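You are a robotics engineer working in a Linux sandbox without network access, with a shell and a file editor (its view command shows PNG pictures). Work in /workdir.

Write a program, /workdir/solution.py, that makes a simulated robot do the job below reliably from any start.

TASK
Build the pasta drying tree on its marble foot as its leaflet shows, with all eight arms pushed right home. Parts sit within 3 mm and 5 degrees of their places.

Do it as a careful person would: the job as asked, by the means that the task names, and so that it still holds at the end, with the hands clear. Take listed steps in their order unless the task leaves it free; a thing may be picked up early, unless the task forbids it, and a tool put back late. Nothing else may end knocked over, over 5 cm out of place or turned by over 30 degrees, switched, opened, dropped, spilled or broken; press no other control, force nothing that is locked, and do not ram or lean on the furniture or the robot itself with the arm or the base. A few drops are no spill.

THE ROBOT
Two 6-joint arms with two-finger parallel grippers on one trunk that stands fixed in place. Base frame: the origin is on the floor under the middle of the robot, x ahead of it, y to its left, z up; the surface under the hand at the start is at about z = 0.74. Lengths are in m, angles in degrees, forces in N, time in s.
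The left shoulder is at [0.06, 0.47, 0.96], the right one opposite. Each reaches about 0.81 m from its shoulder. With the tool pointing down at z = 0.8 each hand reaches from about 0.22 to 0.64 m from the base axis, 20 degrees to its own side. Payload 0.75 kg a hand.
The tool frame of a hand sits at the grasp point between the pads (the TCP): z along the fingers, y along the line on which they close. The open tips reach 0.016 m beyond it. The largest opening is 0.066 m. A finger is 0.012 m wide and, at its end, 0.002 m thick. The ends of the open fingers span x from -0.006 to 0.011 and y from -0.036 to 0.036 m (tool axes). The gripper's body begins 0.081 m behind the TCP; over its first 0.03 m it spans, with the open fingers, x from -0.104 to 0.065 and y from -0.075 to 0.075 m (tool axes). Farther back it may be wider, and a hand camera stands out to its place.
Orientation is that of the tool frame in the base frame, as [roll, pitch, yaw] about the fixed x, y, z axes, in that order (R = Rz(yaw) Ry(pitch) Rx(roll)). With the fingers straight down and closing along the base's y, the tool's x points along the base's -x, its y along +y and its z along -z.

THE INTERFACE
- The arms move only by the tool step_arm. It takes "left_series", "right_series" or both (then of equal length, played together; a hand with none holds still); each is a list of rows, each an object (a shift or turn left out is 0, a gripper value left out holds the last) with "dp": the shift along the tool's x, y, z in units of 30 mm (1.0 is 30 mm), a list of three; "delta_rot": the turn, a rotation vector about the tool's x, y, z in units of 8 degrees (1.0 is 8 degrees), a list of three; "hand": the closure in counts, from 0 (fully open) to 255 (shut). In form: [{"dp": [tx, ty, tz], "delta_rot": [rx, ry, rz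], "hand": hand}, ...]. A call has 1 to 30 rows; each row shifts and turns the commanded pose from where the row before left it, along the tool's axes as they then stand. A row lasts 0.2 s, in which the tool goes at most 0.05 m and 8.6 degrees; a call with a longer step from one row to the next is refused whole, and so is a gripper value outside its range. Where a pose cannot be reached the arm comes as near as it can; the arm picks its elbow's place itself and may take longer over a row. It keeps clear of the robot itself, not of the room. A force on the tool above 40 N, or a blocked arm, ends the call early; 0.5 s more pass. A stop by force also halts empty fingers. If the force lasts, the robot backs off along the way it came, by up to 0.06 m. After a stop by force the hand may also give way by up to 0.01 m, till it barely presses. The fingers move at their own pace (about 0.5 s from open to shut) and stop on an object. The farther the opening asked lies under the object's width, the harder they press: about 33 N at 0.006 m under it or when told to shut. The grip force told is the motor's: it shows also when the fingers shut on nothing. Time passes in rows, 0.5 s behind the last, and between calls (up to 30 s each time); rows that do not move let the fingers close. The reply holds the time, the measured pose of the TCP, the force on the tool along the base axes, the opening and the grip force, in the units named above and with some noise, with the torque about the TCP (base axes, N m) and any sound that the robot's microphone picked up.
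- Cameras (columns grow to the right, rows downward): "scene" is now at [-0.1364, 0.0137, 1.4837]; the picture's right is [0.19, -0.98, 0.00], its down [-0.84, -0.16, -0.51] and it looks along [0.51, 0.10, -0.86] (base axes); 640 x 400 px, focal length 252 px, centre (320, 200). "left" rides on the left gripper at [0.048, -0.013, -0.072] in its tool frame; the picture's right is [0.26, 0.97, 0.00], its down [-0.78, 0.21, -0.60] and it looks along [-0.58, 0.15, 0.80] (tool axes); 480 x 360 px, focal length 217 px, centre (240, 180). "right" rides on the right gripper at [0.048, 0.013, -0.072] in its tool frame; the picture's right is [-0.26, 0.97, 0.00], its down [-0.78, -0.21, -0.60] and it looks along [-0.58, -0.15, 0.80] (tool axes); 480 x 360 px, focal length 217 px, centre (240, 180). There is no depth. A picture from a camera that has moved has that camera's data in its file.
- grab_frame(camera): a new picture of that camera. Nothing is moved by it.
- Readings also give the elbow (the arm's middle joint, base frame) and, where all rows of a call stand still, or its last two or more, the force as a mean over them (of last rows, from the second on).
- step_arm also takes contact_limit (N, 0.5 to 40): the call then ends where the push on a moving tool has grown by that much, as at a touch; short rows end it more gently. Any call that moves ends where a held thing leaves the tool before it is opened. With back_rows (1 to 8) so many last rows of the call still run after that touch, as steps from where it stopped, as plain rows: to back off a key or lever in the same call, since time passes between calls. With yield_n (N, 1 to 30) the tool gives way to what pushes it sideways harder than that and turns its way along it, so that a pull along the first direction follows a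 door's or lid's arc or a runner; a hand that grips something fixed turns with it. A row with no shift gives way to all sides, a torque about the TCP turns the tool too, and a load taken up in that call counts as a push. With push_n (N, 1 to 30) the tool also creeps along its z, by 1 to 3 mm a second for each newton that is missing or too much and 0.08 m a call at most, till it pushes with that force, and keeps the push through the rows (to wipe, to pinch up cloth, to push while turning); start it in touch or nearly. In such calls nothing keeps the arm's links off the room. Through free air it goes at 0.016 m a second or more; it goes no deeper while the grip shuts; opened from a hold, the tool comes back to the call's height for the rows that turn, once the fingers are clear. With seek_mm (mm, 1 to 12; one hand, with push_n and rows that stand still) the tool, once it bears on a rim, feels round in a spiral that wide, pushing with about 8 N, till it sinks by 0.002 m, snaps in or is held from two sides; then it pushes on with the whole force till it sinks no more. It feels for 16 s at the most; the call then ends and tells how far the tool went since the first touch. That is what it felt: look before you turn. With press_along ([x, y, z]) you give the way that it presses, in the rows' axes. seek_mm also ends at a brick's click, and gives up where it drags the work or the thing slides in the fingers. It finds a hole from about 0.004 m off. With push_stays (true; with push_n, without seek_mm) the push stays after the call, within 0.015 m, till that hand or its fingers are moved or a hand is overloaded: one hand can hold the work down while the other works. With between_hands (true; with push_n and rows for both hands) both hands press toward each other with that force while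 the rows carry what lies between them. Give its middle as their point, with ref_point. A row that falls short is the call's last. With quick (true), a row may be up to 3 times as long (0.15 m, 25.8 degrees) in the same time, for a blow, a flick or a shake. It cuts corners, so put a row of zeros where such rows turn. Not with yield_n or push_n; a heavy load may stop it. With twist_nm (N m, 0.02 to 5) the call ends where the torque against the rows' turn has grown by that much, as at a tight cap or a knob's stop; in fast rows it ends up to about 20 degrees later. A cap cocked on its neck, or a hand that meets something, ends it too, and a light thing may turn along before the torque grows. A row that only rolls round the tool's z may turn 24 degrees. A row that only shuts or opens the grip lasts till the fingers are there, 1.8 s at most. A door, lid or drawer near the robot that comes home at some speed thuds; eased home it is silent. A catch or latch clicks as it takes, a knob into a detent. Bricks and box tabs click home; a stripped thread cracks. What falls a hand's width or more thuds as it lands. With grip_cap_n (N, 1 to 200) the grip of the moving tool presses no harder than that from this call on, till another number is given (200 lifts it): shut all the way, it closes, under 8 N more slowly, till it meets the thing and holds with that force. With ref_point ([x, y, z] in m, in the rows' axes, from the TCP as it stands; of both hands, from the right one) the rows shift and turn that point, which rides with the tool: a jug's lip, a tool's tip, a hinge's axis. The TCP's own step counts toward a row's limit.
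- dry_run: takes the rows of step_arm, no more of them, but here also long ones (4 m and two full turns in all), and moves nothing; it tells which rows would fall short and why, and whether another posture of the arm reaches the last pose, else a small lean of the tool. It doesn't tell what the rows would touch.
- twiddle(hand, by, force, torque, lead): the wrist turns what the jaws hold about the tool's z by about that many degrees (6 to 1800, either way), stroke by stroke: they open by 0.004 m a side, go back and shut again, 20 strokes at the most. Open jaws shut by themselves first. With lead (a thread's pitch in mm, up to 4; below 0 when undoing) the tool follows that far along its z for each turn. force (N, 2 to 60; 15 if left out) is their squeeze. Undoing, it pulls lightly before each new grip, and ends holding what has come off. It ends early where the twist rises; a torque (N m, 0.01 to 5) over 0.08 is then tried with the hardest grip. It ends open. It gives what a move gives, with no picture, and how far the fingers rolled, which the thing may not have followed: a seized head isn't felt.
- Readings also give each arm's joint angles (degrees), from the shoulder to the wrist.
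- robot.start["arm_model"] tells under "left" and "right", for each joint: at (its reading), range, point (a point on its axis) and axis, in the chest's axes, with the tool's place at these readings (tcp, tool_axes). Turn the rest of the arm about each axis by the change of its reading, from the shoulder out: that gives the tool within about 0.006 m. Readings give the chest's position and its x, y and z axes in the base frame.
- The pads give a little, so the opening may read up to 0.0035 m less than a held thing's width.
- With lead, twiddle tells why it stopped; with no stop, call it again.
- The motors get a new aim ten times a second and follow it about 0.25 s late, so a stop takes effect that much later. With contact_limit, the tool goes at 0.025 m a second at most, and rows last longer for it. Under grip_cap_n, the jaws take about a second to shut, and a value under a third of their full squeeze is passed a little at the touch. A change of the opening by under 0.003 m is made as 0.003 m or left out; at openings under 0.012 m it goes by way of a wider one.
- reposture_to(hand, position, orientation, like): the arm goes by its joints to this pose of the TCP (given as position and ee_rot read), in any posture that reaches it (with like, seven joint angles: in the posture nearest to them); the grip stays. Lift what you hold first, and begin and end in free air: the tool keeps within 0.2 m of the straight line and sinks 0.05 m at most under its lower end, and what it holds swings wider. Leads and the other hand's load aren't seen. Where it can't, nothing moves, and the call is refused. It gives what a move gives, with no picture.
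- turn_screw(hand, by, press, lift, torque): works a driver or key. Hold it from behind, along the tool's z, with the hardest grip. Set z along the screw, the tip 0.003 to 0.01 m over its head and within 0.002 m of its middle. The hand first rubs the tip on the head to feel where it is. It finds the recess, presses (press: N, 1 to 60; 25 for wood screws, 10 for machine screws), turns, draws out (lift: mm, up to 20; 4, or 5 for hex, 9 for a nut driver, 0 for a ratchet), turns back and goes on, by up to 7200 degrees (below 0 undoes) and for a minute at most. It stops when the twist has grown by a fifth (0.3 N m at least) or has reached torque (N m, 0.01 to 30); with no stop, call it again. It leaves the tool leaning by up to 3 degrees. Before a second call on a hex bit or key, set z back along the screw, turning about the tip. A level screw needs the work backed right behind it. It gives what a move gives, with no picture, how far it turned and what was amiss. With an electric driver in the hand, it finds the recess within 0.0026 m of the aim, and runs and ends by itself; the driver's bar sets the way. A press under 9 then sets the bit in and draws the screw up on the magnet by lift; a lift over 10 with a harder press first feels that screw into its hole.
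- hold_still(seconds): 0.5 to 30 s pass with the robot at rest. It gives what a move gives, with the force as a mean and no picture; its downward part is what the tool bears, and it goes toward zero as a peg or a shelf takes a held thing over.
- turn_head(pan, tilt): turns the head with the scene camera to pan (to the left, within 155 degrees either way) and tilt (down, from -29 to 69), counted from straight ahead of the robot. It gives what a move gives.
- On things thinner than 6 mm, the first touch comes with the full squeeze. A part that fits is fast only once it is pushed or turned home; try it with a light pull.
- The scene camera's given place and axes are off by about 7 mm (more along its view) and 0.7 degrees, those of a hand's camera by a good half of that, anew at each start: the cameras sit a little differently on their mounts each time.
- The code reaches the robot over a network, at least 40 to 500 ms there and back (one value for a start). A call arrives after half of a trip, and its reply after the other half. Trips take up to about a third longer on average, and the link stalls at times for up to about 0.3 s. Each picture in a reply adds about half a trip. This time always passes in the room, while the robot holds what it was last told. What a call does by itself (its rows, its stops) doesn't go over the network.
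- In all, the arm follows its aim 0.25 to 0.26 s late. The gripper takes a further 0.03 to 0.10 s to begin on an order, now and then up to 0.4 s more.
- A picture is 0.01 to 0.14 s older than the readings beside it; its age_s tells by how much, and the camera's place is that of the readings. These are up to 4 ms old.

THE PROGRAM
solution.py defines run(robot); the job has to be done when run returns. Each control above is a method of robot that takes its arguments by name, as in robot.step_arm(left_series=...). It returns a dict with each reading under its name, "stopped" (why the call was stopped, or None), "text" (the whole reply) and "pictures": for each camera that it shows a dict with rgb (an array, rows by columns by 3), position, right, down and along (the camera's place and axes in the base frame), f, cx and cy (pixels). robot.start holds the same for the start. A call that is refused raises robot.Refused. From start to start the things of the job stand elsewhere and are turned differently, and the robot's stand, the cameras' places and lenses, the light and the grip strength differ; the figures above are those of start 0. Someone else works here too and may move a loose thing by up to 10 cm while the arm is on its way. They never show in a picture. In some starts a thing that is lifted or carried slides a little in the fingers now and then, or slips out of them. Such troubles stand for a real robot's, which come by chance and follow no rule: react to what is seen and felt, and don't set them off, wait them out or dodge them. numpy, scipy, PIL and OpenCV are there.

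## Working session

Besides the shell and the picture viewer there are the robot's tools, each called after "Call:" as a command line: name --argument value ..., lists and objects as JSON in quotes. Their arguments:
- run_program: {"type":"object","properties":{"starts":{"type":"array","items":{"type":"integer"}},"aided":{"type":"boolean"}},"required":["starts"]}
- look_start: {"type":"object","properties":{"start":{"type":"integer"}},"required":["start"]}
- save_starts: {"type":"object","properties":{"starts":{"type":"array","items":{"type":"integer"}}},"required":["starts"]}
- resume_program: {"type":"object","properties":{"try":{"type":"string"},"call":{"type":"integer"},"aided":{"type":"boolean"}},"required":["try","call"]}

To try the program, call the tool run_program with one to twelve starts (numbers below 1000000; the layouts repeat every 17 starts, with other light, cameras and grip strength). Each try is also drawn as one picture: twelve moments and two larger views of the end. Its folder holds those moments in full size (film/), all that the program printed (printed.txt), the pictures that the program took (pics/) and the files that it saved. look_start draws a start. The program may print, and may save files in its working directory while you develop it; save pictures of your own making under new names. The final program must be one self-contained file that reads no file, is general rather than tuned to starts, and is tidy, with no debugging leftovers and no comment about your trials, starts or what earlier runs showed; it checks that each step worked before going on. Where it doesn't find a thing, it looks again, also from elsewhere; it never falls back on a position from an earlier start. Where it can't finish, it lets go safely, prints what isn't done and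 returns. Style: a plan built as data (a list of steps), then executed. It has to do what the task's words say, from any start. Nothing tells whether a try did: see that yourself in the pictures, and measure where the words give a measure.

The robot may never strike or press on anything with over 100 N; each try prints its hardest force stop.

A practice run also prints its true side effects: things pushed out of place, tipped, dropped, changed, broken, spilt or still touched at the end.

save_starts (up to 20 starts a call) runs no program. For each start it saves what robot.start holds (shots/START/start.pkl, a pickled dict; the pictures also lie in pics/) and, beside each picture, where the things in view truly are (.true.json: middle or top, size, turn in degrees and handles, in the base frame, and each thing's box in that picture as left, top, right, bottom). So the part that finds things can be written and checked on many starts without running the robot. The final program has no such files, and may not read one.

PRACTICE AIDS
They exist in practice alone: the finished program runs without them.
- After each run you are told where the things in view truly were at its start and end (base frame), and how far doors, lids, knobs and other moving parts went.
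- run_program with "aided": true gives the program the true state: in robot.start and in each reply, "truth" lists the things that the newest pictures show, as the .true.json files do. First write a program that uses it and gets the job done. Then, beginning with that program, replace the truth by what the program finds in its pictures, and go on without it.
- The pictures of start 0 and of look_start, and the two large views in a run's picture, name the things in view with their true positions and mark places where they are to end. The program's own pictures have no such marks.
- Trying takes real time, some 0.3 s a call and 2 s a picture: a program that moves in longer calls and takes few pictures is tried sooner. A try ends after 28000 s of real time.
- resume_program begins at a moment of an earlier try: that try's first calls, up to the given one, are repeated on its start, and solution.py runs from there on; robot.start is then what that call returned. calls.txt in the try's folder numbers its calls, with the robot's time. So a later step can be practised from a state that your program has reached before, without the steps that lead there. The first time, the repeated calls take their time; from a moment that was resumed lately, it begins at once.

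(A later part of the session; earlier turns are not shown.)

```bash
cd /workdir && wc -l src/*.py && cat src/10_geometry.py src/20_shapes.py src/30_view.py
```

```text
   131 src/10_geometry.py
   170 src/20_shapes.py
   156 src/30_view.py
   242 src/40_belief.py
   287 src/45_sight.py
   168 src/50_arm.py
    91 src/55_space.py
   196 src/60_cell.py
   238 src/70_hands.py
   348 src/75_build.py
    56 src/80_plan.py
  2083 total
from collections import Counter, namedtuple
from itertools import combinations, product, zip_longest

import cv2
import numpy as np
from scipy.sparse.csgraph import dijkstra
from scipy.spatial import ConvexHull

MM = 0.001
DEG = np.pi / 180
TABLE = 0.74
UP = np.array([0.0, 0.0, 1.0])


class Trouble(Exception):
    """A step did not work out."""


class Stopped(Trouble):
    """An arm met too much force."""


# ---------------------------------------------------------------- geometry

def unit(v):
    return v / (np.linalg.norm(v, axis=-1, keepdims=True) + 1e-15)


def spin(vector):
    """Rotation matrix of a rotation vector."""
    return cv2.Rodrigues(np.asarray(vector, float))[0]


def spin_of(R):
    """Rotation vector of a rotation matrix."""
    half = np.array([R[2, 1] - R[1, 2], R[0, 2] - R[2, 0], R[1, 0] - R[0, 1]]) / 2
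    return half if np.trace(R) > 2.9999 else cv2.Rodrigues(np.ascontiguousarray(R))[0].ravel()


def about_x(degrees):
    return spin([degrees * DEG, 0, 0])


def about_y(degrees):
    return spin([0, degrees * DEG, 0])


def about_z(degrees):
    return spin([0, 0, degrees * DEG])


def frame(R=np.eye(3), p=(0, 0, 0)):
    T = np.eye(4)
    T[:3, :3], T[:3, 3] = R, p
    return T


def shift(*p):
    return frame(p=np.ravel(p))


def inverse(T):
    return frame(T[:3, :3].T, -T[:3, :3].T @ T[:3, 3])


def carry(T, points):
    return np.asarray(points) @ T[:3, :3].T + T[:3, 3]


def nudge(T, twist):
    """T shifted, and turned about its own origin, along its parent's axes."""
    return frame(spin(twist[3:]) @ T[:3, :3], T[:3, 3] + twist[:3])


def gap(A, B):
    """The twist that nudges B into A."""
    return np.r_[A[:3, 3] - B[:3, 3], spin_of(A[:3, :3] @ B[:3, :3].T)]


def spatial(R, origin):
    """Maps a twist about origin, in the axes R, to one about the world's origin."""
    return np.block([[R, np.cross(origin, R.T).T], [np.zeros((3, 3)), R]])


def spread(mm, degrees):
    """Covariance of a pose with these deviations in place and turn."""
    return np.diag(np.r_[np.ones(3) * mm * MM, np.ones(3) * degrees * DEG] ** 2)


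def ramp(x, zero, one):
    return np.clip((x - zero) / (one - zero), 0, 1)


def heading(v):
    return np.arctan2(v[1], v[0]) / DEG


def level(degrees):
    return np.array([np.cos(degrees * DEG), np.sin(degrees * DEG), 0])


def wrap(degrees, period=360):
    return (degrees + period / 2) % period - period / 2


def slope_of(T):
    """The angle between a frame's z axis and its parent's."""
    return np.arccos(np.clip(T[2, 2], -1, 1)) / DEG


def pointing(p, azimuth, tilt):
    """Tool pose at p whose fingers close level and lean from straight down toward azimuth."""
    return frame(about_z(azimuth) @ about_y(-tilt) @ np.diag([-1.0, 1, -1]), p)


def from_segment(points, a, b):
    """Distance of points from the line segment between a and b."""
    along = np.clip((points - a) @ (b - a) / max((b - a) @ (b - a), 1e-12), 0, 1)
    return np.linalg.norm(points - a - np.multiply.outer(along, b - a), axis=-1)


def cuboid(*spans):
    return np.array(list(product(*spans))) * MM


def skin(hulls, pitch=7 * MM):
    """Points along the edges of convex hulls."""
    points = [np.linspace(hull[a], hull[b], int(np.linalg.norm(hull[a] - hull[b]) / pitch) + 2) for hull in hulls
              for a, b in {pair for face in ConvexHull(hull).simplices for pair in combinations(sorted(face), 2)}]
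    points = np.vstack([*hulls, *points])
    return points[np.unique(np.round(points / pitch), axis=0, return_index=True)[1]]


# ------------------------------------------------------------------ shapes

class Shape:
    """Convex solids about a z axis, with points along their edges."""

    def __init__(self, height, radius):
        self.height, self.radius = height * MM, radius * MM
        self.rows, self.solids, self.hulls, self.ball = [], [], [], None

    def edge(self, a, b, face1, face2, soft=False, pitch=2 * MM, margin=MM):
        """A soft edge shows only where it is part of the outline."""
        length = np.linalg.norm(b - a)
        count = max(1, round((length - 2 * margin) / pitch))
        for k in range(count):
            t = (margin + (length - 2 * margin) * (k + 0.5) / count) / length
            self.rows.append(np.r_[a + (b - a) * t, (b - a) / length, face1, face2, soft])

    def solid(self, normals, corners):
        self.solids.append((normals, (corners @ normals.T).max(0)))
        self.hulls.append(corners)

    def prism(self, sides, profile, soft=(), pitch=2 * MM):
        """profile lists (radius, z) in mm from the bottom up; many sides make it round."""
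        profile = np.array(profile) * MM
        angle = 2 * np.pi * np.arange(sides) / sides
        corner = np.c_[np.cos(angle + np.pi / sides), np.sin(angle + np.pi / sides)]
        corner /= np.cos(np.pi / sides) if sides <= 8 else 1
        rings = [np.c_[r * corner, np.full(sides, z)] for r, z in profile]
        walls = [unit(np.c_[dz * np.cos(angle), dz * np.sin(angle), np.full(sides, -dr)])
                 for dr, dz in np.diff(profile, axis=0)]
        faces = [np.tile(-UP, (sides, 1)), *walls, np.tile(UP, (sides, 1))]
        for j, ring in enumerate(rings):
            for i in range(sides):
                self.edge(ring[i - 1], ring[i], faces[j][i], faces[j + 1][i], j in soft, min(pitch, self.radius / 7),
                          MM if sides <= 8 else 0)
                if j < len(walls) and profile[j + 1, 1] - profile[j, 1] > 3 * MM:
                    self.edge(ring[i], rings[j + 1][i], walls[j][i], walls[j][(i + 1) % sides],
                              sides > 8, pitch)
        self.solid(np.vstack([*walls, UP, -UP]), np.vstack(rings))
        return self

    def tenon(self):
        z = self.height / MM
        return self.prism(4, [(8, z), (8, z + 13.5), (6.5, z + 15)], soft=(2,))

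    def socket(self):
        corners = [level(45 + 90 * k) * 8.3 * MM * 2 ** 0.5 for k in range(5)]
        for a, b in zip(corners, corners[1:]):
            self.edge(a, b, -UP, -UP)
        return self

    def holes(self, first):
        for out in (level(first + 90 * k) for k in range(4)):
            side = np.cross(UP, out)
            for a in np.arange(16) * np.pi / 8:
                point = out * self.radius + UP * HOLE_Z + HOLE_R * (np.cos(a) * side + np.sin(a) * UP)
                self.rows.append(np.r_[point, np.cos(a) * UP - np.sin(a) * side, out, out, False])
        return self

    def sphere(self, z, radius):
        self.ball = (UP * z, radius)
        k = np.arange(60) + 0.5
        rise, angle = 1 - k / 30, np.pi * (1 + 5 ** 0.5) * k
        normals = np.c_[np.sqrt(1 - rise ** 2)[:, None] * np.c_[np.cos(angle), np.sin(angle)], rise]
        self.solid(normals, UP * z + normals * radius * 0.97)
        return self

    def hides(self, eye, points, grow=0.0):
        """Which points lie behind this shape as seen from eye."""
        rays, hidden = points - eye, np.zeros(len(points), bool)
        for normals, offsets in self.solids:
            rate = rays @ normals.T
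            t = (offsets + grow - normals @ eye) / np.where(abs(rate) < 1e-12, 1e-12, rate)
            enter = np.where(rate < 0, t, 0).max(1).clip(0)
            leave = np.where(rate >= 0, t, 1).min(1).clip(None, 1)
            hidden |= (leave - enter) * np.linalg.norm(rays, axis=1) > 1.2 * MM
        return hidden

    def filling(self, grow):
        """Points spread over the shape's main body, grown or shrunk by this much."""
        corners = np.vstack(self.hulls if self.ball else self.hulls[:1])
        heights = np.linspace(corners[:, 2].min() - grow, corners[:, 2].max() + grow, 5 + int(self.height / 0.015))
        return np.array([level(45 * k) * (self.radius + grow) + UP * z for z in heights for k in range(8)])

    def outline(self, eye):
        """The edge points that show from eye, thinned where edges run toward it, and the edges' directions."""
        rows = self.rows = np.asarray(self.rows)
        sight = unit(eye - rows[:, :3])
        a, b = (sight * rows[:, 6:9]).sum(1), (sight * rows[:, 9:12]).sum(1)
        shown = np.where(rows[:, 12] > 0, a * b < 0, np.maximum(a, b) > 0.04)
        across = np.sqrt(abs(1 - (sight * rows[:, 3:6]).sum(1) ** 2))
        rows = rows[shown & (across > 0.75 * (np.arange(len(rows)) * 0.618 % 1)), :6]
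        if self.ball:
            centre, radius = self.ball
            toward, ratio = unit(eye - centre), radius / np.linalg.norm(eye - centre)
            u = unit(np.cross(toward, [0.01, 0, 1]))
            angle = np.arange(48)[:, None] * np.pi / 24
            out = np.cos(angle) * u + np.sin(angle) * np.cross(toward, u)
            rim = centre + radius * (toward * ratio + out * np.sqrt(1 - ratio ** 2))
            rows = np.vstack([rows, np.c_[rim, np.cross(toward, out)]])
        rows = rows[~self.hides(eye, rows[:, :3], -0.1 * MM)] if self.solids else rows
        return rows[:, :3], rows[:, 3:]


def block(sides, radius, height):
    return Shape(height, radius).prism(sides, [(radius, 0), (radius, height)]).socket()


HOLE_Z, HOLE_R, HOLE_DEPTH = 25 * MM, 6.1 * MM, 22 * MM
HALF_ARM = 75 * MM
TENON = 15 * MM
PLAY = 2.0  # degrees that a part can turn either way on its tenon
DROOP = 1.7  # degrees that an arm sinks in its hole


def turns(*degrees):
    return [frame(about_z(turn)) for turn in degrees]


# rests: the tilts at which it can lie on a table; likenesses: other poses in which it looks much the same;
# grip: the height and the width at which it is gripped; first_hole: a hub's holes, in degrees from its tenon's faces
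Kind = namedtuple("Kind", "shape colour rests likenesses grip first_hole", defaults=(None,))
KINDS = {
    "foot": Kind(Shape(26, 75).prism(64, [(75, 3), (75, 24), (73, 26)], (1, 2), 5 * MM).tenon(), "white", [0],
                 turns(*range(-40, 50, 8)), (41, 16)),
    "column": Kind(block(4, 17, 130).tenon(), "wood", [0, 79, 90, 101], [], (65, 34)),
    "dark hub": Kind(block(8, 28, 36).tenon().holes(45), "brown", [0, 90, 145, 180], turns(45), (24, 56), 45),
    "spacer": Kind(block(4, 17, 40).tenon(), "wood", [0, 90, 180], [], (25, 34)),
    "teal hub": Kind(block(8, 28, 36).tenon().holes(0), "teal", [0, 90, 145, 180], turns(45), (24, 56), 0),
    "finial": Kind(block(4, 17, 20).sphere(35 * MM, 18 * MM), "yellow", [0, 88], [], (16, 34)),
    "arm": Kind(Shape(150, 5).prism(20, [(3.6, -75), (5.1, -73.5), (5.1, 73.5), (3.6, 75)], (0, 1, 2, 3)), "wood",
                [77, 90], [shift(0, 0, slide * MM) for slide in range(-21, 22, 3)], (0, 10)),
}
RACK_HEIGHT = 21 * MM
RACK_BLOCKS = [cuboid((-50, 50), (-135, 135), (-50, 6)), cuboid((-50, -41), (-135, 135), (-50, 21)),
               cuboid((41, 50), (-135, 135), (-50, 21))]
LYING = frame(about_y(90))
PAD = shift(-2 * MM, 0, 10 * MM)  # the middle of the finger pads, in the tool frame
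APPROACH, LIFT = 75 * MM, 30 * MM  # the straight ways in to a grasp and up from it

# A finger in the tool frame (mm, y outward from its pad): its hulls, and the edges that its camera sees.
FINGER_HULLS = [
    np.array([[-3.3, 0, 17], [5, 0, 17], [6, 2.3, 17], [-3.3, 2.3, 17], [-26.5, 6.5, -49], [-26, 28, -49],
              [17.5, 6.2, -39.5], [17, 24.7, -34.7]]) * MM,
    np.array([[x, y, z] for x, z in ((-27, -49), (-27, -70), (18, -39), (24, -43), (27.5, -49), (27, -70))
              for y in (2.5 - z / 10, 31)]) * MM]
FINGER_EDGES = np.array([
    [[6.37, 2.32, 17.16], [17.01, 24.63, -34.67]], [[-3.08, 0.13, 16.7], [-26.54, 6.56, -49.13]],
    [[-3.08, 0.13, 16.7], [4.4, 0.08, 16.57]], [[0.22, 2.12, -0.85], [-19.35, 7.42, -55.51]],
    [[0.22, 2.12, -0.85], [9.1, 5.94, -42.89]]]) * MM


def both_fingers(points, width):
    return [(points + [0, width / 2, 0]) * [1, sign, 1] for sign in (1, -1)]


def finger_shape(width, edges=FINGER_EDGES):
    shape = Shape(0, 30)
    for a, b in np.concatenate(both_fingers(edges, width)):
        shape.edge(a, b, [1, 0, 0], [0, 0, -1], pitch=2.5 * MM, margin=2.5 * MM)
    return shape


def hand_hulls(width):
    finger = [np.vstack([FINGER_HULLS[0], cuboid((-6, 11), (0, 2), (16,))]), FINGER_HULLS[1]]
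    return [side for hull in finger for side in both_fingers(hull, width)] + [
        cuboid((-24, 24), (-75, 75), (-97, -66)), cuboid((24, 66), (-26, 26), (-95, -66)),
        cuboid((-106, -20), (-24, 24), (-135, -95)), cuboid((-35, 35), (-35, 35), (-235, -95))]


# ---------------------------------------------------------------- pictures

class Fit(namedtuple("Fit", "T share count information pull", defaults=(0.0, 0, None, None))):
    """A pose laid over a picture: of count visible edge points, this share was found in place."""

    @property
    def merit(self):
        return self.count * (self.share - 0.4)


class View:
    """A picture, with the means to lay shapes over its edges. Poses are in the camera's frame."""

    def __init__(self, picture, camera):
        self.rgb, self.f, self.camera = picture["rgb"], picture["f"], camera
        self.centre = np.array([picture["cx"], picture["cy"]]) - 0.5
        self.tones = cv2.GaussianBlur(self.rgb.astype(np.float32) + 40, (0, 0), 0.7)
        self.free = np.ones(self.rgb.shape[:2], bool)
        self.glare = cv2.erode(self.rgb.min(2), np.ones((5, 5))) > 243  # no edge can show here
        self.slopes = self.colours = None
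        self.chance = 0.52  # the share of a shape's edges that may be found where it is not

    def against(self, backdrop):
        """Leaves only the outline of what an earlier picture from the same place did not show."""
        change = np.log(self.tones / backdrop.tones)
        change = np.linalg.norm(change - np.median(change, axis=(0, 1)), axis=2)
        self.tones, self.chance = np.dstack([100 + 100 * np.tanh(change / 0.3)] * 3), 0.44
        return self

    def bears_out(self, fit, margin=0.0):
        return fit.count * (fit.share - self.chance) >= 7 and fit.share >= self.chance + margin

    def pixels(self, points):
        return points[..., :2] / np.maximum(points[..., 2:], 5 * MM) * self.f + self.centre

    def sample(self, image, pixels):
        """Values of image at pixels; 0 outside the picture."""
        at = np.round(pixels).astype(int)
        inside = ((at >= 3) & (at < np.array(self.free.shape[::-1]) - 3)).all(-1)
        return np.where(inside, image[at[..., 1] * inside, at[..., 0] * inside], 0)

    def on_plane(self, image, points):
        """Values of image at points given in the room."""
        return self.sample(image * self.free, self.pixels(carry(inverse(self.camera.world()), points)))

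    def colour(self, name, table_points):
        """How much each pixel looks like this colour, judged against the table top's own."""
        if self.colours is None:
            logs = np.log(cv2.GaussianBlur(self.rgb.astype(np.float32), (0, 0), 0.7) + 10)
            tints = logs[..., 0] - logs[..., 1], logs[..., 2] - logs[..., 1], logs[..., 1]
            seen = np.array([self.on_plane(tint, table_points) for tint in tints]).T
            seen = seen[(seen[:, 2] > 4.5) & (seen[:, 2] < np.log(260)) & (seen[:, 0] > -0.4)]
            if len(seen) > len(self.camera.tints):
                self.camera.tints = seen
            seen = self.camera.tints
            if len(seen) < 20:
                return np.zeros(self.free.shape)
            mint = np.median(seen[abs(seen[:, 0] - np.percentile(seen[:, 0], 20)) < 0.04], axis=0)
            red, blue, light = (tint - own for tint, own in zip(tints, mint))
            warm, yellow = ramp(red, 0.08, 0.16), -blue / np.maximum(red, 0.05)
            self.colours = {
                "table": ramp(np.maximum(abs(red), abs(blue)), 0.09, 0.05) * ramp(light, -1.1, -0.8),
                "white": np.maximum(ramp(abs(red - 0.14), 0.11, 0.07) * ramp(blue, -0.05, 0) * ramp(light, -0.7, -0.4),
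                                    self.rgb.min(2) > 245),
                "wood": warm * ramp(abs(yellow - 1.15), 0.95, 0.65) * ramp(light, -1.3, -0.9),
                "yellow": ramp(yellow, 1.7, 2.2) * ramp(blue, -0.2, -0.35),
                "brown": warm * ramp(light, -0.15, -0.3) * np.maximum(ramp(yellow, 0.65, 0.4), ramp(light, -0.9, -1.2)),
                "teal": ramp(red, -0.12, -0.22)}
        return self.colours[name]

    def cover(self, hulls, grow=0):
        """The part of the picture that these convex hulls fill."""
        mask = np.zeros(self.free.shape, np.uint8)
        for hull in hulls:
            if hull[:, 2].max() > 0.01:
                cv2.fillConvexPoly(mask, cv2.convexHull(np.round(self.pixels(hull)).astype(np.int32)), 1)
        return cv2.dilate(mask, cv2.getStructuringElement(cv2.MORPH_ELLIPSE, (2 * grow + 1,) * 2)) > 0

    def edges(self, shape, T, others=()):
        """The shape's visible edge points, their pixels and the edges' normals in the picture."""
        points, along = shape.outline(inverse(T)[:3, 3])
        points, along = carry(T, points), along @ T[:3, :3].T
        shown = (points[:, 2] > 0.02) & (self.sample(self.free, self.pixels(points)) > 0)
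        for other, there in others:
            back = inverse(there)
            shown[shown] = ~other.hides(back[:3, 3], carry(back, points[shown]), 0.8 * MM)
        points, along = points[shown], along[shown]
        pixels = self.pixels(points)
        tangent = unit(self.pixels(points + 1e-4 * along) - pixels)
        return points, pixels, np.c_[-tangent[:, 1], tangent[:, 0]]

    def match(self, pixels, normals, reach):
        """Offset and strength of the likeliest edge within reach of each pixel."""
        steps = np.arange(-reach - 1.5, reach + 1.51, 0.5)
        line = pixels[:, None] + steps[:, None] * normals[:, None]
        profile = 0
        for aside in (-1, 0, 1):
            at = (line + aside * normals[:, None, ::-1] * [1, -1]).astype(np.float32)
            profile += cv2.remap(self.tones, at, None, cv2.INTER_CUBIC, borderMode=cv2.BORDER_REPLICATE)
        profile *= 100 / profile.mean(1, keepdims=True)
        slope = np.linalg.norm(profile[:, 2:] - profile[:, :-2], axis=2)
        before, here, after = slope[:, :-2], slope[:, 1:-1], slope[:, 2:]
        offset = steps[2:-2] + 0.25 * np.clip((before - after) / np.minimum(before - 2 * here + after, -1e-6), -1, 1)
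        strength = np.where((here >= before) & (here > after), here, 0)
        best = np.arange(len(pixels)), (np.sqrt(strength) * np.exp(-0.8 * (offset / reach) ** 2)).argmax(1)
        return offset[best], strength[best]

    def fit(self, shape, T, expected, doubt, others=(), reaches=(5, 4, 3, 2.5, 2, 2)):
        """Refines T against the edges, given the pose expected with the covariance doubt."""
        prior = np.linalg.inv(doubt)
        for reach in reaches:
            points, pixels, normals = self.edges(shape, T, others)
            if len(points) < 12:
                return Fit(T)
            offset, strength = self.match(pixels, normals, reach)
            depth = points[:, 2:]
            rate = self.f * np.c_[normals / depth, -(normals * points[:, :2]).sum(1, keepdims=True) / depth ** 2]
            J = np.c_[rate, np.cross(points - T[:3, 3], rate)]
            trust = np.clip(strength / 12, 0, 1) * (strength > 2) / (0.3 * reach) ** 2
            step, pull = np.zeros(6), prior @ gap(expected, T)
            for width in (0.5, 0.5, 0.25, 0.25, 0.25):
                weight = trust / (1 + ((offset - J @ step) / (width * reach)) ** 2) ** 2
                information = J.T @ (J * weight[:, None])
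                step = np.linalg.solve(information + prior, J.T @ (weight * offset) + pull)
            T = nudge(T, step)
        rest = offset - J @ step
        found = (abs(rest) < 0.8) & (strength > 3)
        share = np.maximum(found, self.chance * self.sample(self.glare, pixels)).mean()
        return Fit(T, share, len(points), information, J.T @ (weight * rest))

    def search(self, shape, poses, span, others=()):
        """Slides each pose up to span pixels over the picture; returns them best first."""
        if self.slopes is None:
            soft = cv2.GaussianBlur(np.log(self.tones) * 100, (0, 0), 0.8)
            dx, dy = cv2.Sobel(soft, -1, 1, 0) / 8, cv2.Sobel(soft, -1, 0, 1) / 8
            maps = []
            for c, s, _ in (level(22.5 * k).astype(np.float32) for k in range(8)):
                across = (np.linalg.norm(dx * c + dy * s, axis=2) - np.linalg.norm(dy * c - dx * s, axis=2)).clip(0)
                across = np.where(self.free, across / (across + 5), 0.15).astype(np.float32)
                maps.append(cv2.GaussianBlur(cv2.dilate(across, np.ones((3, 3))), (0, 0), 1))
            self.slopes = np.pad(maps, ((0, 0), (60, 60), (60, 60)))
        span, found = int(min(span, 60)), []
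        for T in poses:
            points, pixels, normals = self.edges(shape, T, others)
            if len(points) < 12:
                continue
            kinds = np.round(np.arctan2(normals[:, 1], normals[:, 0]) * 8 / np.pi).astype(int) % 8
            score = sum(self.slopes[kind, y - span:y + span + 1, x - span:x + span + 1]
                        for kind, (x, y) in zip(kinds, np.round(pixels).astype(int) + 60)) / (len(points) + 15)
            down, right = np.array(np.unravel_index(score.argmax(), score.shape)) - span
            ray = points.mean(0) / points[:, 2].mean()
            swing = np.cross(unit(ray), unit(ray + np.array([right, down, 0]) / self.f))
            found.append((score.max(), frame(spin(swing)) @ T))
        return [T for _, T in sorted(found, key=lambda entry: -entry[0])]
```

```bash
cd /workdir && cat src/40_belief.py src/45_sight.py
```

```text
# ------------------------------------------------------------------ belief

class Belief:
    """A Kalman filter over a tree of frames: the arms' errors, the cameras and the parts."""

    def __init__(self):
        self.nodes, self.P = [], np.zeros((0, 0))

    def add(self, node):
        self.nodes.append(node)
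        self.P = np.pad(self.P, (0, 6))
        return slice(len(self.P) - 6, len(self.P))

    def relative(self, node, other):
        """The pose of node in other's frame, and how it varies with the filter's state."""
        T, there = node.world(), other.world()
        axes = spatial(there[:3, :3], T[:3, 3])
        return inverse(there) @ T, np.linalg.solve(axes, node.rates() - other.rates())

    def learn(self, node, other, T, information, pull=np.zeros(6)):
        """Takes in that node was measured at T in other's frame."""
        done = np.zeros(len(self.P))
        for _ in range(3):
            now, G = self.relative(node, other)
            gain = self.P @ G.T @ np.linalg.inv(np.eye(6) + information @ G @ self.P @ G.T)
            change = gain @ (information @ (gap(T, now) + G @ done) + pull)
            for each in self.nodes:
                each.correct((change - done)[each.states])
            done = change
        self.P -= gain @ information @ G @ self.P
        self.P = (self.P + self.P.T) / 2


class Node:
    """A frame whose pose on its parent is known with some doubt."""

    def __init__(self, belief, parent=None, T=np.eye(4), doubt=spread(0, 0)):
        self.belief, self.states = belief, belief.add(self)
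        self.place(parent, T, doubt)

    def place(self, parent, T, doubt):
        self.parent, self.T = parent, T
        P = self.belief.P
        P[self.states], P[:, self.states] = 0, 0
        P[self.states, self.states] = doubt

    def blur(self, doubt):
        self.belief.P[self.states, self.states] += doubt

    def hand_over(self, parent):
        """Hangs the frame on another parent without moving it."""
        self.T, G = self.belief.relative(self, parent)
        F = np.eye(len(self.belief.P))
        F[self.states] = G
        self.parent, self.belief.P = parent, F @ self.belief.P @ F.T

    def correct(self, change):
        self.T = nudge(self.T, change)

    def world(self):
        return self.T if self.parent is None else self.parent.world() @ self.T

    def own_rates(self):
        return spatial(self.parent.world()[:3, :3], self.world()[:3, 3])

    def rates(self):
        """The frame's twist in the world for a change in each of the filter's states."""
        if self.parent is None:
            return np.zeros((6, len(self.belief.P)))
        rates = self.parent.rates()
        rates[:, self.states] = self.own_rates()
        return rates

    @property
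    def at(self):
        return self.world()[:3, 3]


class Camera(Node):
    tints = ()  # the table top's colours as this camera has shown them


class Part(Node):
    """A part: lost (no parent), loose in the room, in a hand, or fitted at a seat of its host."""

    def __init__(self, belief, name, kind):
        super().__init__(belief)
        self.name, self.kind, self.shape = name, KINDS[kind], KINDS[kind].shape
        self.is_arm, self.skin = kind == "arm", skin(self.shape.hulls)
        self.width = self.kind.grip[1] * MM
        self.opening = 0.026 if self.is_arm else min(self.width + 0.032, 0.066)
        self.end = shift(0, 0, -HALF_ARM * self.is_arm)  # the end that goes into the fit
        self.depth = HOLE_DEPTH if self.is_arm else TENON
        self.slack, self.host, self.seat, self.home = spread(0, 0), None, None, False
        self.origin = None  # the pose from which it was picked up
        self.absences = 0  # how often in a row it was not seen in its place
        self.sought = False  # whether it has been looked for since it was lost
        self.misses = self.presses = 0  # how often it failed to go in, and was pressed again

    @property
    def tip(self):
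        return self.T @ self.end

    @property
    def may_have_fallen(self):
        return self.at.any() and len(self.kind.rests) > 1

    @property
    def askew(self):
        """Whether it lies loose other than as it was laid out."""
        return self.slack[2, 2] > MM ** 2

    def in_pads(self, mm, degrees):
        """The covariance of its pose in the hand, for these deviations about the finger pads."""
        lever = spatial(np.eye(3), PAD[:3, 3] - self.T[:3, 3])
        return lever @ spread(mm, degrees) @ lever.T

    def axial(self, mm, degrees):
        """The covariance of its pose, for these deviations along and about its own axis."""
        axes = np.kron(np.eye(2), self.T[:3, :3])
        return axes @ spread([0, 0, mm], [0, 0, degrees]) @ axes.T

    def put(self, parent, T, doubt, slack):
        """slack is how far it may turn out to have shifted there."""
        self.place(parent, T, doubt)
        self.slack = slack

    def lose(self):
        """Gives up its place; its pose remains as a hint."""
        self.place(None, self.world(), spread(0, 0))
        self.host, self.home, self.sought, self.absences = None, False, False, 0

    def in_seat(self, mm, degrees):
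        """The covariance of its pose on its host, for these deviations about its seated end."""
        lever = spatial(self.seat[:3, :3], self.seat[:3, :3] @ (self.end[:3, 3] + UP * self.depth / 2))
        return lever @ spread(mm, degrees) @ lever.T

    def play(self):
        return self.in_seat(0.4, [0.7, 0.7, PLAY])

    def reseat(self):
        pivot = self.end @ shift(UP * self.depth / 2)
        rest = self.seat @ pivot @ frame(about_y(DROOP * self.is_arm)) @ inverse(pivot)
        self.put(self.host, rest, self.play(), self.in_seat([2, 2, 6], 3))

    def rejoin(self):
        """Takes in that it sits on its host, although a hand holds it."""
        self.belief.learn(self, self.host, self.seat, np.linalg.inv(self.play()))

    def offset(self):
        """Its pose as seen from its seat."""
        return inverse(self.host.world() @ self.seat) @ self.world()

    def top_seats(self):
        return [frame(about_z(turn), UP * self.shape.height) for turn in (0, 90, 180, 270)]

    def hole_seats(self):
        along = shift(self.shape.radius - HOLE_DEPTH + HALF_ARM, 0, HOLE_Z)
        return [frame(about_z(self.kind.first_hole + turn)) @ along @ LYING for turn in (0, 90, 180, 270)]

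    def twins(self):
        """Turns that leave a loose arm looking the same, each with the drawback of gripping it after that."""
        if not self.is_arm or self.host:
            return [(0, np.eye(4))]
        axis = self.world()[:3, 2]
        ends = [about_z(heading(way)) @ about_y(np.arccos(way[2]) / DEG) for way in (axis, -axis)]
        return [(abs(roll) / 10, frame(self.world()[:3, :3].T @ R @ about_z(roll)))
                for R in ends for roll in (0, -15, 15, -30, 30)]

    def grasps(self):
        """Tool poses in the part's frame, each with its drawback."""
        if self.is_arm:
            return [(abs(tilt - 35) / 10 + (behind / 17) ** 2 + rise,  # held far from its middle, it sags
                     inverse(LYING) @ pointing([behind * MM, 0, rise * MM], 180, tilt) @ inverse(PAD))
                    for behind, tilt, rise in product((14, 21, 28, 40), (15, 25, 35, 45), (0, 4, 7))]
        sides = range(0, 360, 90 if self.kind.first_hole is None else 45)
        return [(abs(tilt - 33) / 10 + 2 * (side % 90 == self.kind.first_hole),
                 pointing(UP * self.kind.grip[0] * MM, side, tilt) @ inverse(PAD))
                for side, tilt in product(sides, range(-35, 170, 10))]

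    def below(self):
        """The parts that it stands on, from the foot up."""
        return [*self.host.below(), self.host] if self.host else []

    def rides_on(self, node):
        return self.parent is node or isinstance(self.parent, Part) and self.parent.rides_on(node)

    def hulls(self, T):
        return [carry(T @ self.world(), hull) for hull in self.shape.hulls]


class Linkage(Node):
    """An arm's six joints; its states are the errors of their readings."""

    UPPER, FORE, HAND = np.array([0.06, 0, 0.3]), 0.3, 0.2
    LOW, HIGH = np.array([-170, -100, 10, -172, 8, -172]), np.array([170, 66, 170, 172, 122, 172])

    def __init__(self, belief, base):
        super().__init__(belief, base, doubt=np.diag(np.array([1.2, 0.7, 0.7, 3, 2, 3]) * DEG) ** 2)
        self.read, self.errors = np.zeros(6), np.zeros(6)

    @classmethod
    def links(cls, q):
        """Axis and a point on it for each joint, and the tool's pose, from the shoulder."""
        turret = about_z(q[0])
        fore = turret @ about_y(q[1] + q[2])
        elbow = turret @ about_y(q[1]) @ cls.UPPER
        wrist = elbow + fore[:, 2] * cls.FORE
        rolled = fore @ about_z(q[3])
        R = rolled @ about_y(q[4]) @ about_z(q[5])
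        axes = np.array([UP, turret[:, 1], turret[:, 1], fore[:, 2], rolled[:, 1], R[:, 2]])
        points = np.array([0 * UP, 0 * UP, elbow, wrist, wrist, wrist])
        return axes, points, frame(R, wrist + R[:, 2] * cls.HAND)

    @classmethod
    def solve(cls, T):
        """Joint angles for a tool pose from the shoulder; None if it is out of reach."""
        wrist = T[:3, 3] - cls.HAND * T[:3, 2]
        upper, kink = np.linalg.norm(cls.UPPER), np.arctan2(cls.UPPER[0], cls.UPPER[2])
        cosine = (wrist @ wrist - upper ** 2 - cls.FORE ** 2) / (2 * upper * cls.FORE)
        if abs(cosine) > 1:
            return None
        bend = np.arccos(cosine)
        lean = np.arctan2(np.hypot(*wrist[:2]), wrist[2])
        lean -= np.arctan2(cls.FORE * np.sin(bend), upper + cls.FORE * cosine)
        M = (about_z(heading(wrist)) @ about_y((lean + bend) / DEG)).T @ T[:3, :3]
        return np.array([heading(wrist) * DEG, lean - kink, bend + kink, np.arctan2(M[1, 2], M[0, 2]),
                         np.arccos(np.clip(M[2, 2], -1, 1)), np.arctan2(M[2, 1], -M[2, 0])]) / DEG

    def correct(self, change):
        self.errors = self.errors + change / DEG

    def world(self):
        return self.parent.world() @ self.links(self.read + self.errors)[2]

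    def own_rates(self):
        axes, points, _ = self.links(self.read + self.errors)
        base = self.parent.world()
        axes = axes @ base[:3, :3].T
        return np.c_[np.cross(carry(base, points), axes), axes].T


# ------------------------------------------------------------------- sight

ON_TABLE = spread([5, 5, 0.1], [0.05, 0.05, 6])
TUMBLED = spread([5, 5, 6], [5, 5, 6])


def upright(T):
    """The nearest pose in which a part stands on the table."""
    return frame(about_z(heading(T[:3, 0])), [*T[:2, 3], TABLE])


class Table:
    """The free strip of table top between its front edge and the two leaflet stands."""

    def __init__(self, view):
        grid = self.grid(0.15, 0.95, -0.7, 0.7, 5 * MM)
        mask = view.on_plane(view.colour("table", self.grid(0.3, 0.6, -0.35, 0.4, 0.01).reshape(-1, 3)), grid) > 0.5
        mask = cv2.morphologyEx(mask.astype(np.uint8), cv2.MORPH_OPEN, np.ones((3, 3)))
        _, labels, sizes, _ = cv2.connectedComponentsWithStats(cv2.dilate(mask, np.ones((5, 45))))
        if len(sizes) < 2 or sizes[1:, 4].max() < 4000:
            raise Trouble("the table top is not to be seen")
        mask = (mask > 0) & (labels == 1 + sizes[1:, 4].argmax())
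        used = mask.sum(0) > 4
        x, y = np.where(mask, grid[..., 0], np.nan)[:, used], grid[0, used, 1]
        self.right, self.left, self.middle = y.min(), y.max(), (y.min() + y.max()) / 2
        self.front = np.percentile(np.nanmin(x, axis=0), 30)
        self.backs = [np.percentile(np.nanmax(x, axis=0)[side], 65) for side in (y > self.middle, y <= self.middle)]
        self.rack = None

    @staticmethod
    def grid(x0, x1, y0, y1, step):
        x, y = np.mgrid[x0:x1:step, y0:y1:step]
        return np.dstack([x, y, np.full_like(x, TABLE)])

    def inset(self, points):
        """How far inside the strip these points lie."""
        x, y = points[..., 0], points[..., 1]
        back = np.where(y > self.middle, *self.backs)
        return np.min([x - self.front, back - x, self.left - y, y - self.right], axis=0)

    def spots(self, step, margin):
        points = self.grid(0.17, 0.95, -0.7, 0.7, step).reshape(-1, 3)
        return points[self.inset(points) > margin]

    def on_rack(self, T):
        """Whether an arm at T lies across both rails of the rack."""
        if self.rack is None:
            return True
        local = inverse(self.rack) @ T
        return (abs(local[:2, 3]) < [0.025, 0.14]).all() and abs(local[1, 2]) < 0.12

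    def clearance(self, points):
        """Distance to the top and the rack, and to the robot's own platform and the stands.

        The left stand leans toward the robot, the right one away from it.
        """
        x, y, z = points.T
        over, below = z - (TABLE + 0.27), [z - TABLE]
        if self.rack is not None:
            local = carry(inverse(self.rack), points)
            below += [np.maximum(corners[0] - local, local - corners[-1]).max(1) for corners in RACK_BLOCKS]
        beside = [np.maximum(x - 0.175, z - 0.835),
                  np.max([self.backs[0] - x, over, self.middle - 0.02 - y], axis=0),
                  np.maximum((self.backs[1] - x + 0.55 * (z - TABLE)) * 0.87, over)]
        return np.min(below), np.min(beside)


class Sight:
    """Finds parts in pictures and keeps the belief in line with them."""

    def __init__(self):
        self.belief = Belief()
        self.room = Node(self.belief)
        self.parts = {name: Part(self.belief, name, name) for name in KINDS if name != "arm"}
        self.parts.update({f"arm {n}": Part(self.belief, f"arm {n}", "arm") for n in range(1, 9)})
        self.table = None
        self.random = np.random.default_rng(0)

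    def known(self, but=()):
        return [part for part in self.parts.values() if part.parent is not None and part not in but]

    def loose(self):
        return [part for part in self.known() if part.parent is self.room]

    def blockers(self, view, part):
        """The other parts that may hide some of this one."""
        back = inverse(view.camera.world())
        ray = unit(carry(back, part.at)) if part.parent else None
        others = [(other.shape, back @ other.world()) for other in self.known([part])]
        return [(shape, T) for shape, T in others if ray is None or np.linalg.norm(np.cross(ray, T[:3, 3])) < 0.25]

    def expectation(self, view, part):
        """The part's pose in the camera's frame, its doubt, and the map from the axes of the part's parent."""
        T, G = self.belief.relative(part, view.camera)
        axes = (inverse(view.camera.world()) @ part.parent.world())[:3, :3]
        return T, G @ self.belief.P @ G.T + spread(0.3, 0.2), np.kron(np.eye(2), axes)

    def best_fit(self, view, part, expected, doubt, poses=None):
        """The best fit within doubt of the expected pose, or near the given poses."""
        others = self.blockers(view, part)
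        span = 3 * view.f * np.sqrt(doubt[0, 0] + doubt[1, 1]) / max(expected[2, 3], 0.05)
        starts = [expected]
        if poses is not None:
            starts += view.search(part.shape, poses, 10, others)[:4]
        elif span > 7:
            draws = self.random.multivariate_normal(np.zeros(6), doubt, 24)
            starts += view.search(part.shape, starts + [nudge(expected, x) for x in draws], min(span, 30), others)[:2]
        return max((view.fit(part.shape, T, expected, doubt, others) for T in starts),
                   key=lambda fit: fit.merit, default=Fit(expected))

    def absorb(self, view, part, fit):
        """Learns from a fit, allowing for edges that all lie a little off."""
        ray, distance = unit(fit.T[:3, 3]), np.linalg.norm(fit.T[:3, 3])
        floor = spread(0.15 * distance / view.f / MM, 0.2)
        floor[:3, :3] += np.outer(ray, ray) * (0.15 * distance ** 2 / view.f / max(part.shape.radius, 0.015)) ** 2
        damp = np.linalg.inv(np.eye(6) + fit.information @ floor)
        self.belief.learn(part, view.camera, fit.T, damp @ fit.information, damp @ fit.pull)
        if part.parent is self.room:
            part.T = shift(UP * max(0, TABLE - carry(part.T, part.skin)[:, 2].min())) @ part.T

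    @staticmethod
    def plausible(T, expected, doubt):
        miss = gap(T, expected)
        return miss @ np.linalg.solve(doubt, miss) < 25

    def track(self, view, part, slack=None, poses=None):
        """Measures a part about where it is believed to be, or within its slack. Returns whether it is there."""
        slack = part.slack if slack is None else slack
        expected, doubt, axes = self.expectation(view, part)
        fit = self.best_fit(view, part, expected, doubt)
        fits = view.bears_out(fit) and self.plausible(fit.T, expected, doubt)
        if poses or fit.count >= 16 and (not fits or fit.share < 0.8):
            doubt = doubt + axes @ slack @ axes.T
            wider = self.best_fit(view, part, expected, doubt, poses)
            better = wider.share > fit.share and wider.merit > 1.1 * fit.merit + 4
            if ((better if fits else wider.merit > (view.chance - 0.37) * fit.count + 4)
                    and view.bears_out(wider, 0.08) and self.plausible(wider.T, expected, doubt)):
                part.blur(slack)
                fit, fits = wider, True
        if fits:
            self.absorb(view, part, fit)
        return fits

    def shown(self, view, part):
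        """The share of the part's edges that the picture should show."""
        T = inverse(view.camera.world()) @ part.world()
        return len(view.edges(part.shape, T, self.blockers(view, part))[0]) / len(part.shape.outline(inverse(T)[:3, 3])[0])

    def in_plain_view(self, view, part, within):
        return np.linalg.norm(part.at - view.camera.at) < within and self.shown(view, part) > 0.7

    def vanished(self, view, part):
        """Whether a loose part's place is in plain view and shows nothing of its colour."""
        if not self.in_plain_view(view, part, 0.3):
            return False
        body = view.cover(part.hulls(inverse(view.camera.world()))) & view.free
        return view.colour(part.kind.colour, self.table.spots(0.01, 0.01))[body].mean() < 0.1

    def reconsider(self, view, part):
        """Tries the poses in which a loose part looks much the same. Returns by how much it was turned."""
        T, doubt, axes = self.expectation(view, part)
        doubt, others = doubt + axes @ part.axial(1, 3) @ axes.T, self.blockers(view, part)
        starts = [T, *(T @ like for like in part.kind.likenesses)]
        now, *fits = [view.fit(part.shape, start, start, doubt, others, (3, 2, 2)) for start in starts]
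        best = max(fits, key=lambda fit: fit.merit, default=now)
        if best.merit <= now.merit + (0.04 if part.is_arm else 0.015) * now.count:
            return 0
        change = inverse(T) @ best.T
        turn = heading(change[:3, 0]) * (not part.is_arm)
        part.T = part.T @ frame(about_z(turn), UP * change[2, 3] * part.is_arm)
        part.blur(part.axial(2 * part.is_arm, 3))
        self.track(view, part)
        return abs(turn)

    def resting(self, part, tumbled):
        """The poses in which the part can rest at the origin: as it was laid out, or on anything after a fall."""
        if not tumbled:
            return [frame(about_z(yaw), UP * RACK_HEIGHT) @ LYING for yaw in range(0, 180, 3)] if part.is_arm else [np.eye(4)]
        corners, poses = np.vstack(part.shape.hulls), []
        for tilt, lift in product(part.kind.rests, (0, 0.024)):
            faces = (0, 45) if 0 < tilt < 180 and part.kind.first_hole is not None else (0,)
            period = 90 if tilt % 180 == 0 else 180 if part.is_arm and tilt == 90 else 360
            for face, yaw in product(faces, np.arange(0, period, min(10, 0.5 / part.shape.height))):
                R = about_z(yaw) @ about_y(tilt) @ about_z(face)
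                poses.append(frame(R, UP * (lift - (corners @ R[2]).min())))
        return poses

    def candidates(self, view, part, tumbled=False, count=3):
        """The likeliest sites of a part by its colour, away from the other known parts; for each, its poses there."""
        spots, paint = self.table.spots(4 * MM, part.shape.radius - 0.04), self.paint(view, part)
        if view.camera.parent is not self.room:
            spots = spots[np.linalg.norm(spots - view.camera.at, axis=1) < 0.44]
        inner, shell = part.shape.filling(-3 * MM), part.shape.filling(8 * MM)
        paint, back, found = np.nan_to_num(paint) * view.free, inverse(view.camera.world()), []
        rests = self.resting(part, tumbled)

        def painted(points):
            return view.sample(paint, view.pixels(carry(back, points)))

        for n, rest in enumerate(rests):
            middle = carry(rest, inner.mean(0))
            near = spots[painted(spots + middle + rest[:3, 2] * 0.008) > 0.3]
            inside, around = (painted(near[:, None] + carry(rest, points)).mean(1) for points in (inner, shell))
            found.append(np.c_[inside - 0.7 * around, np.full(len(near), n), near, view.pixels(carry(back, near + middle))])
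        found = np.vstack(found)
        found = found[np.argsort(-found[:, 0])[:(found[:, 0] > 0.25).sum()]]
        while count and len(found):
            best = shift(found[0, 2:5]) @ rests[int(found[0, 1])]
            here = view.sample(view.cover([carry(back @ best, part.shape.filling(0.012))]), found[:, 5:]) > 0
            here[0] = True
            site, found, count = found[here], found[~here], count - 1
            site = site[np.sort(np.unique(site[:, 1], return_index=True)[1])]
            yield [shift(row[2:5]) @ rests[int(row[1])] for row in site[:300]]

    def contrast(self, view, part, T):
        """How much more the part's colour shows inside its outline than around it."""
        hulls = [carry(T, hull) for hull in part.shape.hulls]
        paint, body = self.paint(view, part), view.cover(hulls)
        valid = view.free & ~np.isnan(paint)
        inside = ~(cv2.dilate((~body).astype(np.uint8), np.ones((3, 3))) > 0) & valid
        inside &= (view.rgb[..., 1] < 245) | (paint > 0.5)  # glare hides the colour
        around = view.cover(hulls, 5) & ~view.cover(hulls, 2) & valid
        return paint[inside].mean() - paint[around].mean() if inside.any() and around.any() else 0

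    def convincing(self, view, part, fit):
        """Whether a fit shows the whole part from near, on the table, and standing out by its colour."""
        whole, wooden = len(part.shape.outline(inverse(fit.T)[:3, 3])[0]), part.kind.colour == "wood"
        return (fit.share >= (0.58 if part.is_arm else 0.65) and fit.count >= (0.75 if wooden else 0.65) * whole
                and np.linalg.norm(fit.T[:3, 3]) < 0.42 and self.table.inset((view.camera.world() @ fit.T)[:3, 3]) > -0.03
                and self.contrast(view, part, fit.T) > (0.7 if wooden else 0.5))

    def paint(self, view, part):
        """How much each pixel has the part's colour; NaN on the other known parts that might be taken for it."""
        back = inverse(view.camera.world())
        hulls = [hull for other in self.known([part]) if other.kind.colour != "white" for hull in other.hulls(back)]
        return np.where(view.cover(hulls, 1), np.nan, view.colour(part.kind.colour, self.table.spots(0.01, 0.01)))

    def likeliest(self, view, part, poses):
        """Which of these poses a fallen part has: the pose, refined, and how far it may yet be off."""
        camera, others = view.camera.world(), self.blockers(view, part)
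        axes = np.kron(np.eye(2), camera[:3, :3])
        doubt = axes.T @ spread([15, 15, 8], [7, 7, 15]) @ axes
        fits = [view.fit(part.shape, T, T, doubt, others)
                for T in view.search(part.shape, inverse(camera) @ poses, 8, others)[:12]]
        fits = [fit for fit in fits if carry(camera @ fit.T, part.skin)[:, 2].min() > TABLE - 9 * MM]
        T = camera @ max(fits, key=lambda fit: fit.merit).T if fits else poses[0]
        if slope_of(T) < 10 and T[2, 3] < TABLE + 0.012:
            return upright(T), ON_TABLE
        return T, TUMBLED

    def identify(self, view, part, T, slack):
        """Looks for the part's edges at a candidate pose; if they are there, that is where it now is."""
        before = part.parent, part.T, part.slack, self.belief.P.copy()
        was = self.expectation(view, part)[:2] if part.parent is self.room else None
        part.put(self.room, T, slack + spread([15, 15, 0], [0, 0, 40]), slack)
        expected, doubt, _ = self.expectation(view, part)
        yaws = range(-45, 45, 6) if abs(T[2, 2]) > 0.99 else (-6, -3, 0, 3, 6)
        back = inverse(view.camera.world())
        fit = self.best_fit(view, part, expected, doubt, [back @ nudge(T, np.r_[0, 0, 0, UP * a * DEG]) for a in yaws])
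        seen = self.convincing(view, part, fit) and self.plausible(fit.T, expected, doubt)
        if seen and was and T[2, 2] > 0.99:
            same = [fit.T @ frame(about_z(a)) for a in range(0, 360, 90)]
            same = [T for T in same if self.plausible(T, *was)]
            if same:
                part.parent, part.T, part.slack, self.belief.P = before
                fit = fit._replace(T=same[0])
        if seen:
            self.absorb(view, part, fit)
            self.reconsider(view, part)
        else:
            part.parent, part.T, part.slack, self.belief.P = before
        return seen

    def find(self, view, part, tumbled=False):
        return any(self.identify(view, part, *(self.likeliest(view, part, poses) if tumbled else (poses[0], ON_TABLE)))
                   for poses in self.candidates(view, part, tumbled))

    def find_arms(self, view):
        """Adds the loose arms that the picture shows, on the rack or off it, to the known ones."""
        lost = [part for part in self.parts.values() if part.is_arm and part.parent is None]
        for T, *_ in list(self.candidates(view, lost[0], False, len(lost) + 2)) if lost else ():
            if lost and self.table.on_rack(T) and self.identify(view, lost[0], T, ON_TABLE):
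                lost.pop(0)
        if lost and self.table.rack is not None:
            self.find(view, lost[0], tumbled=True)
```

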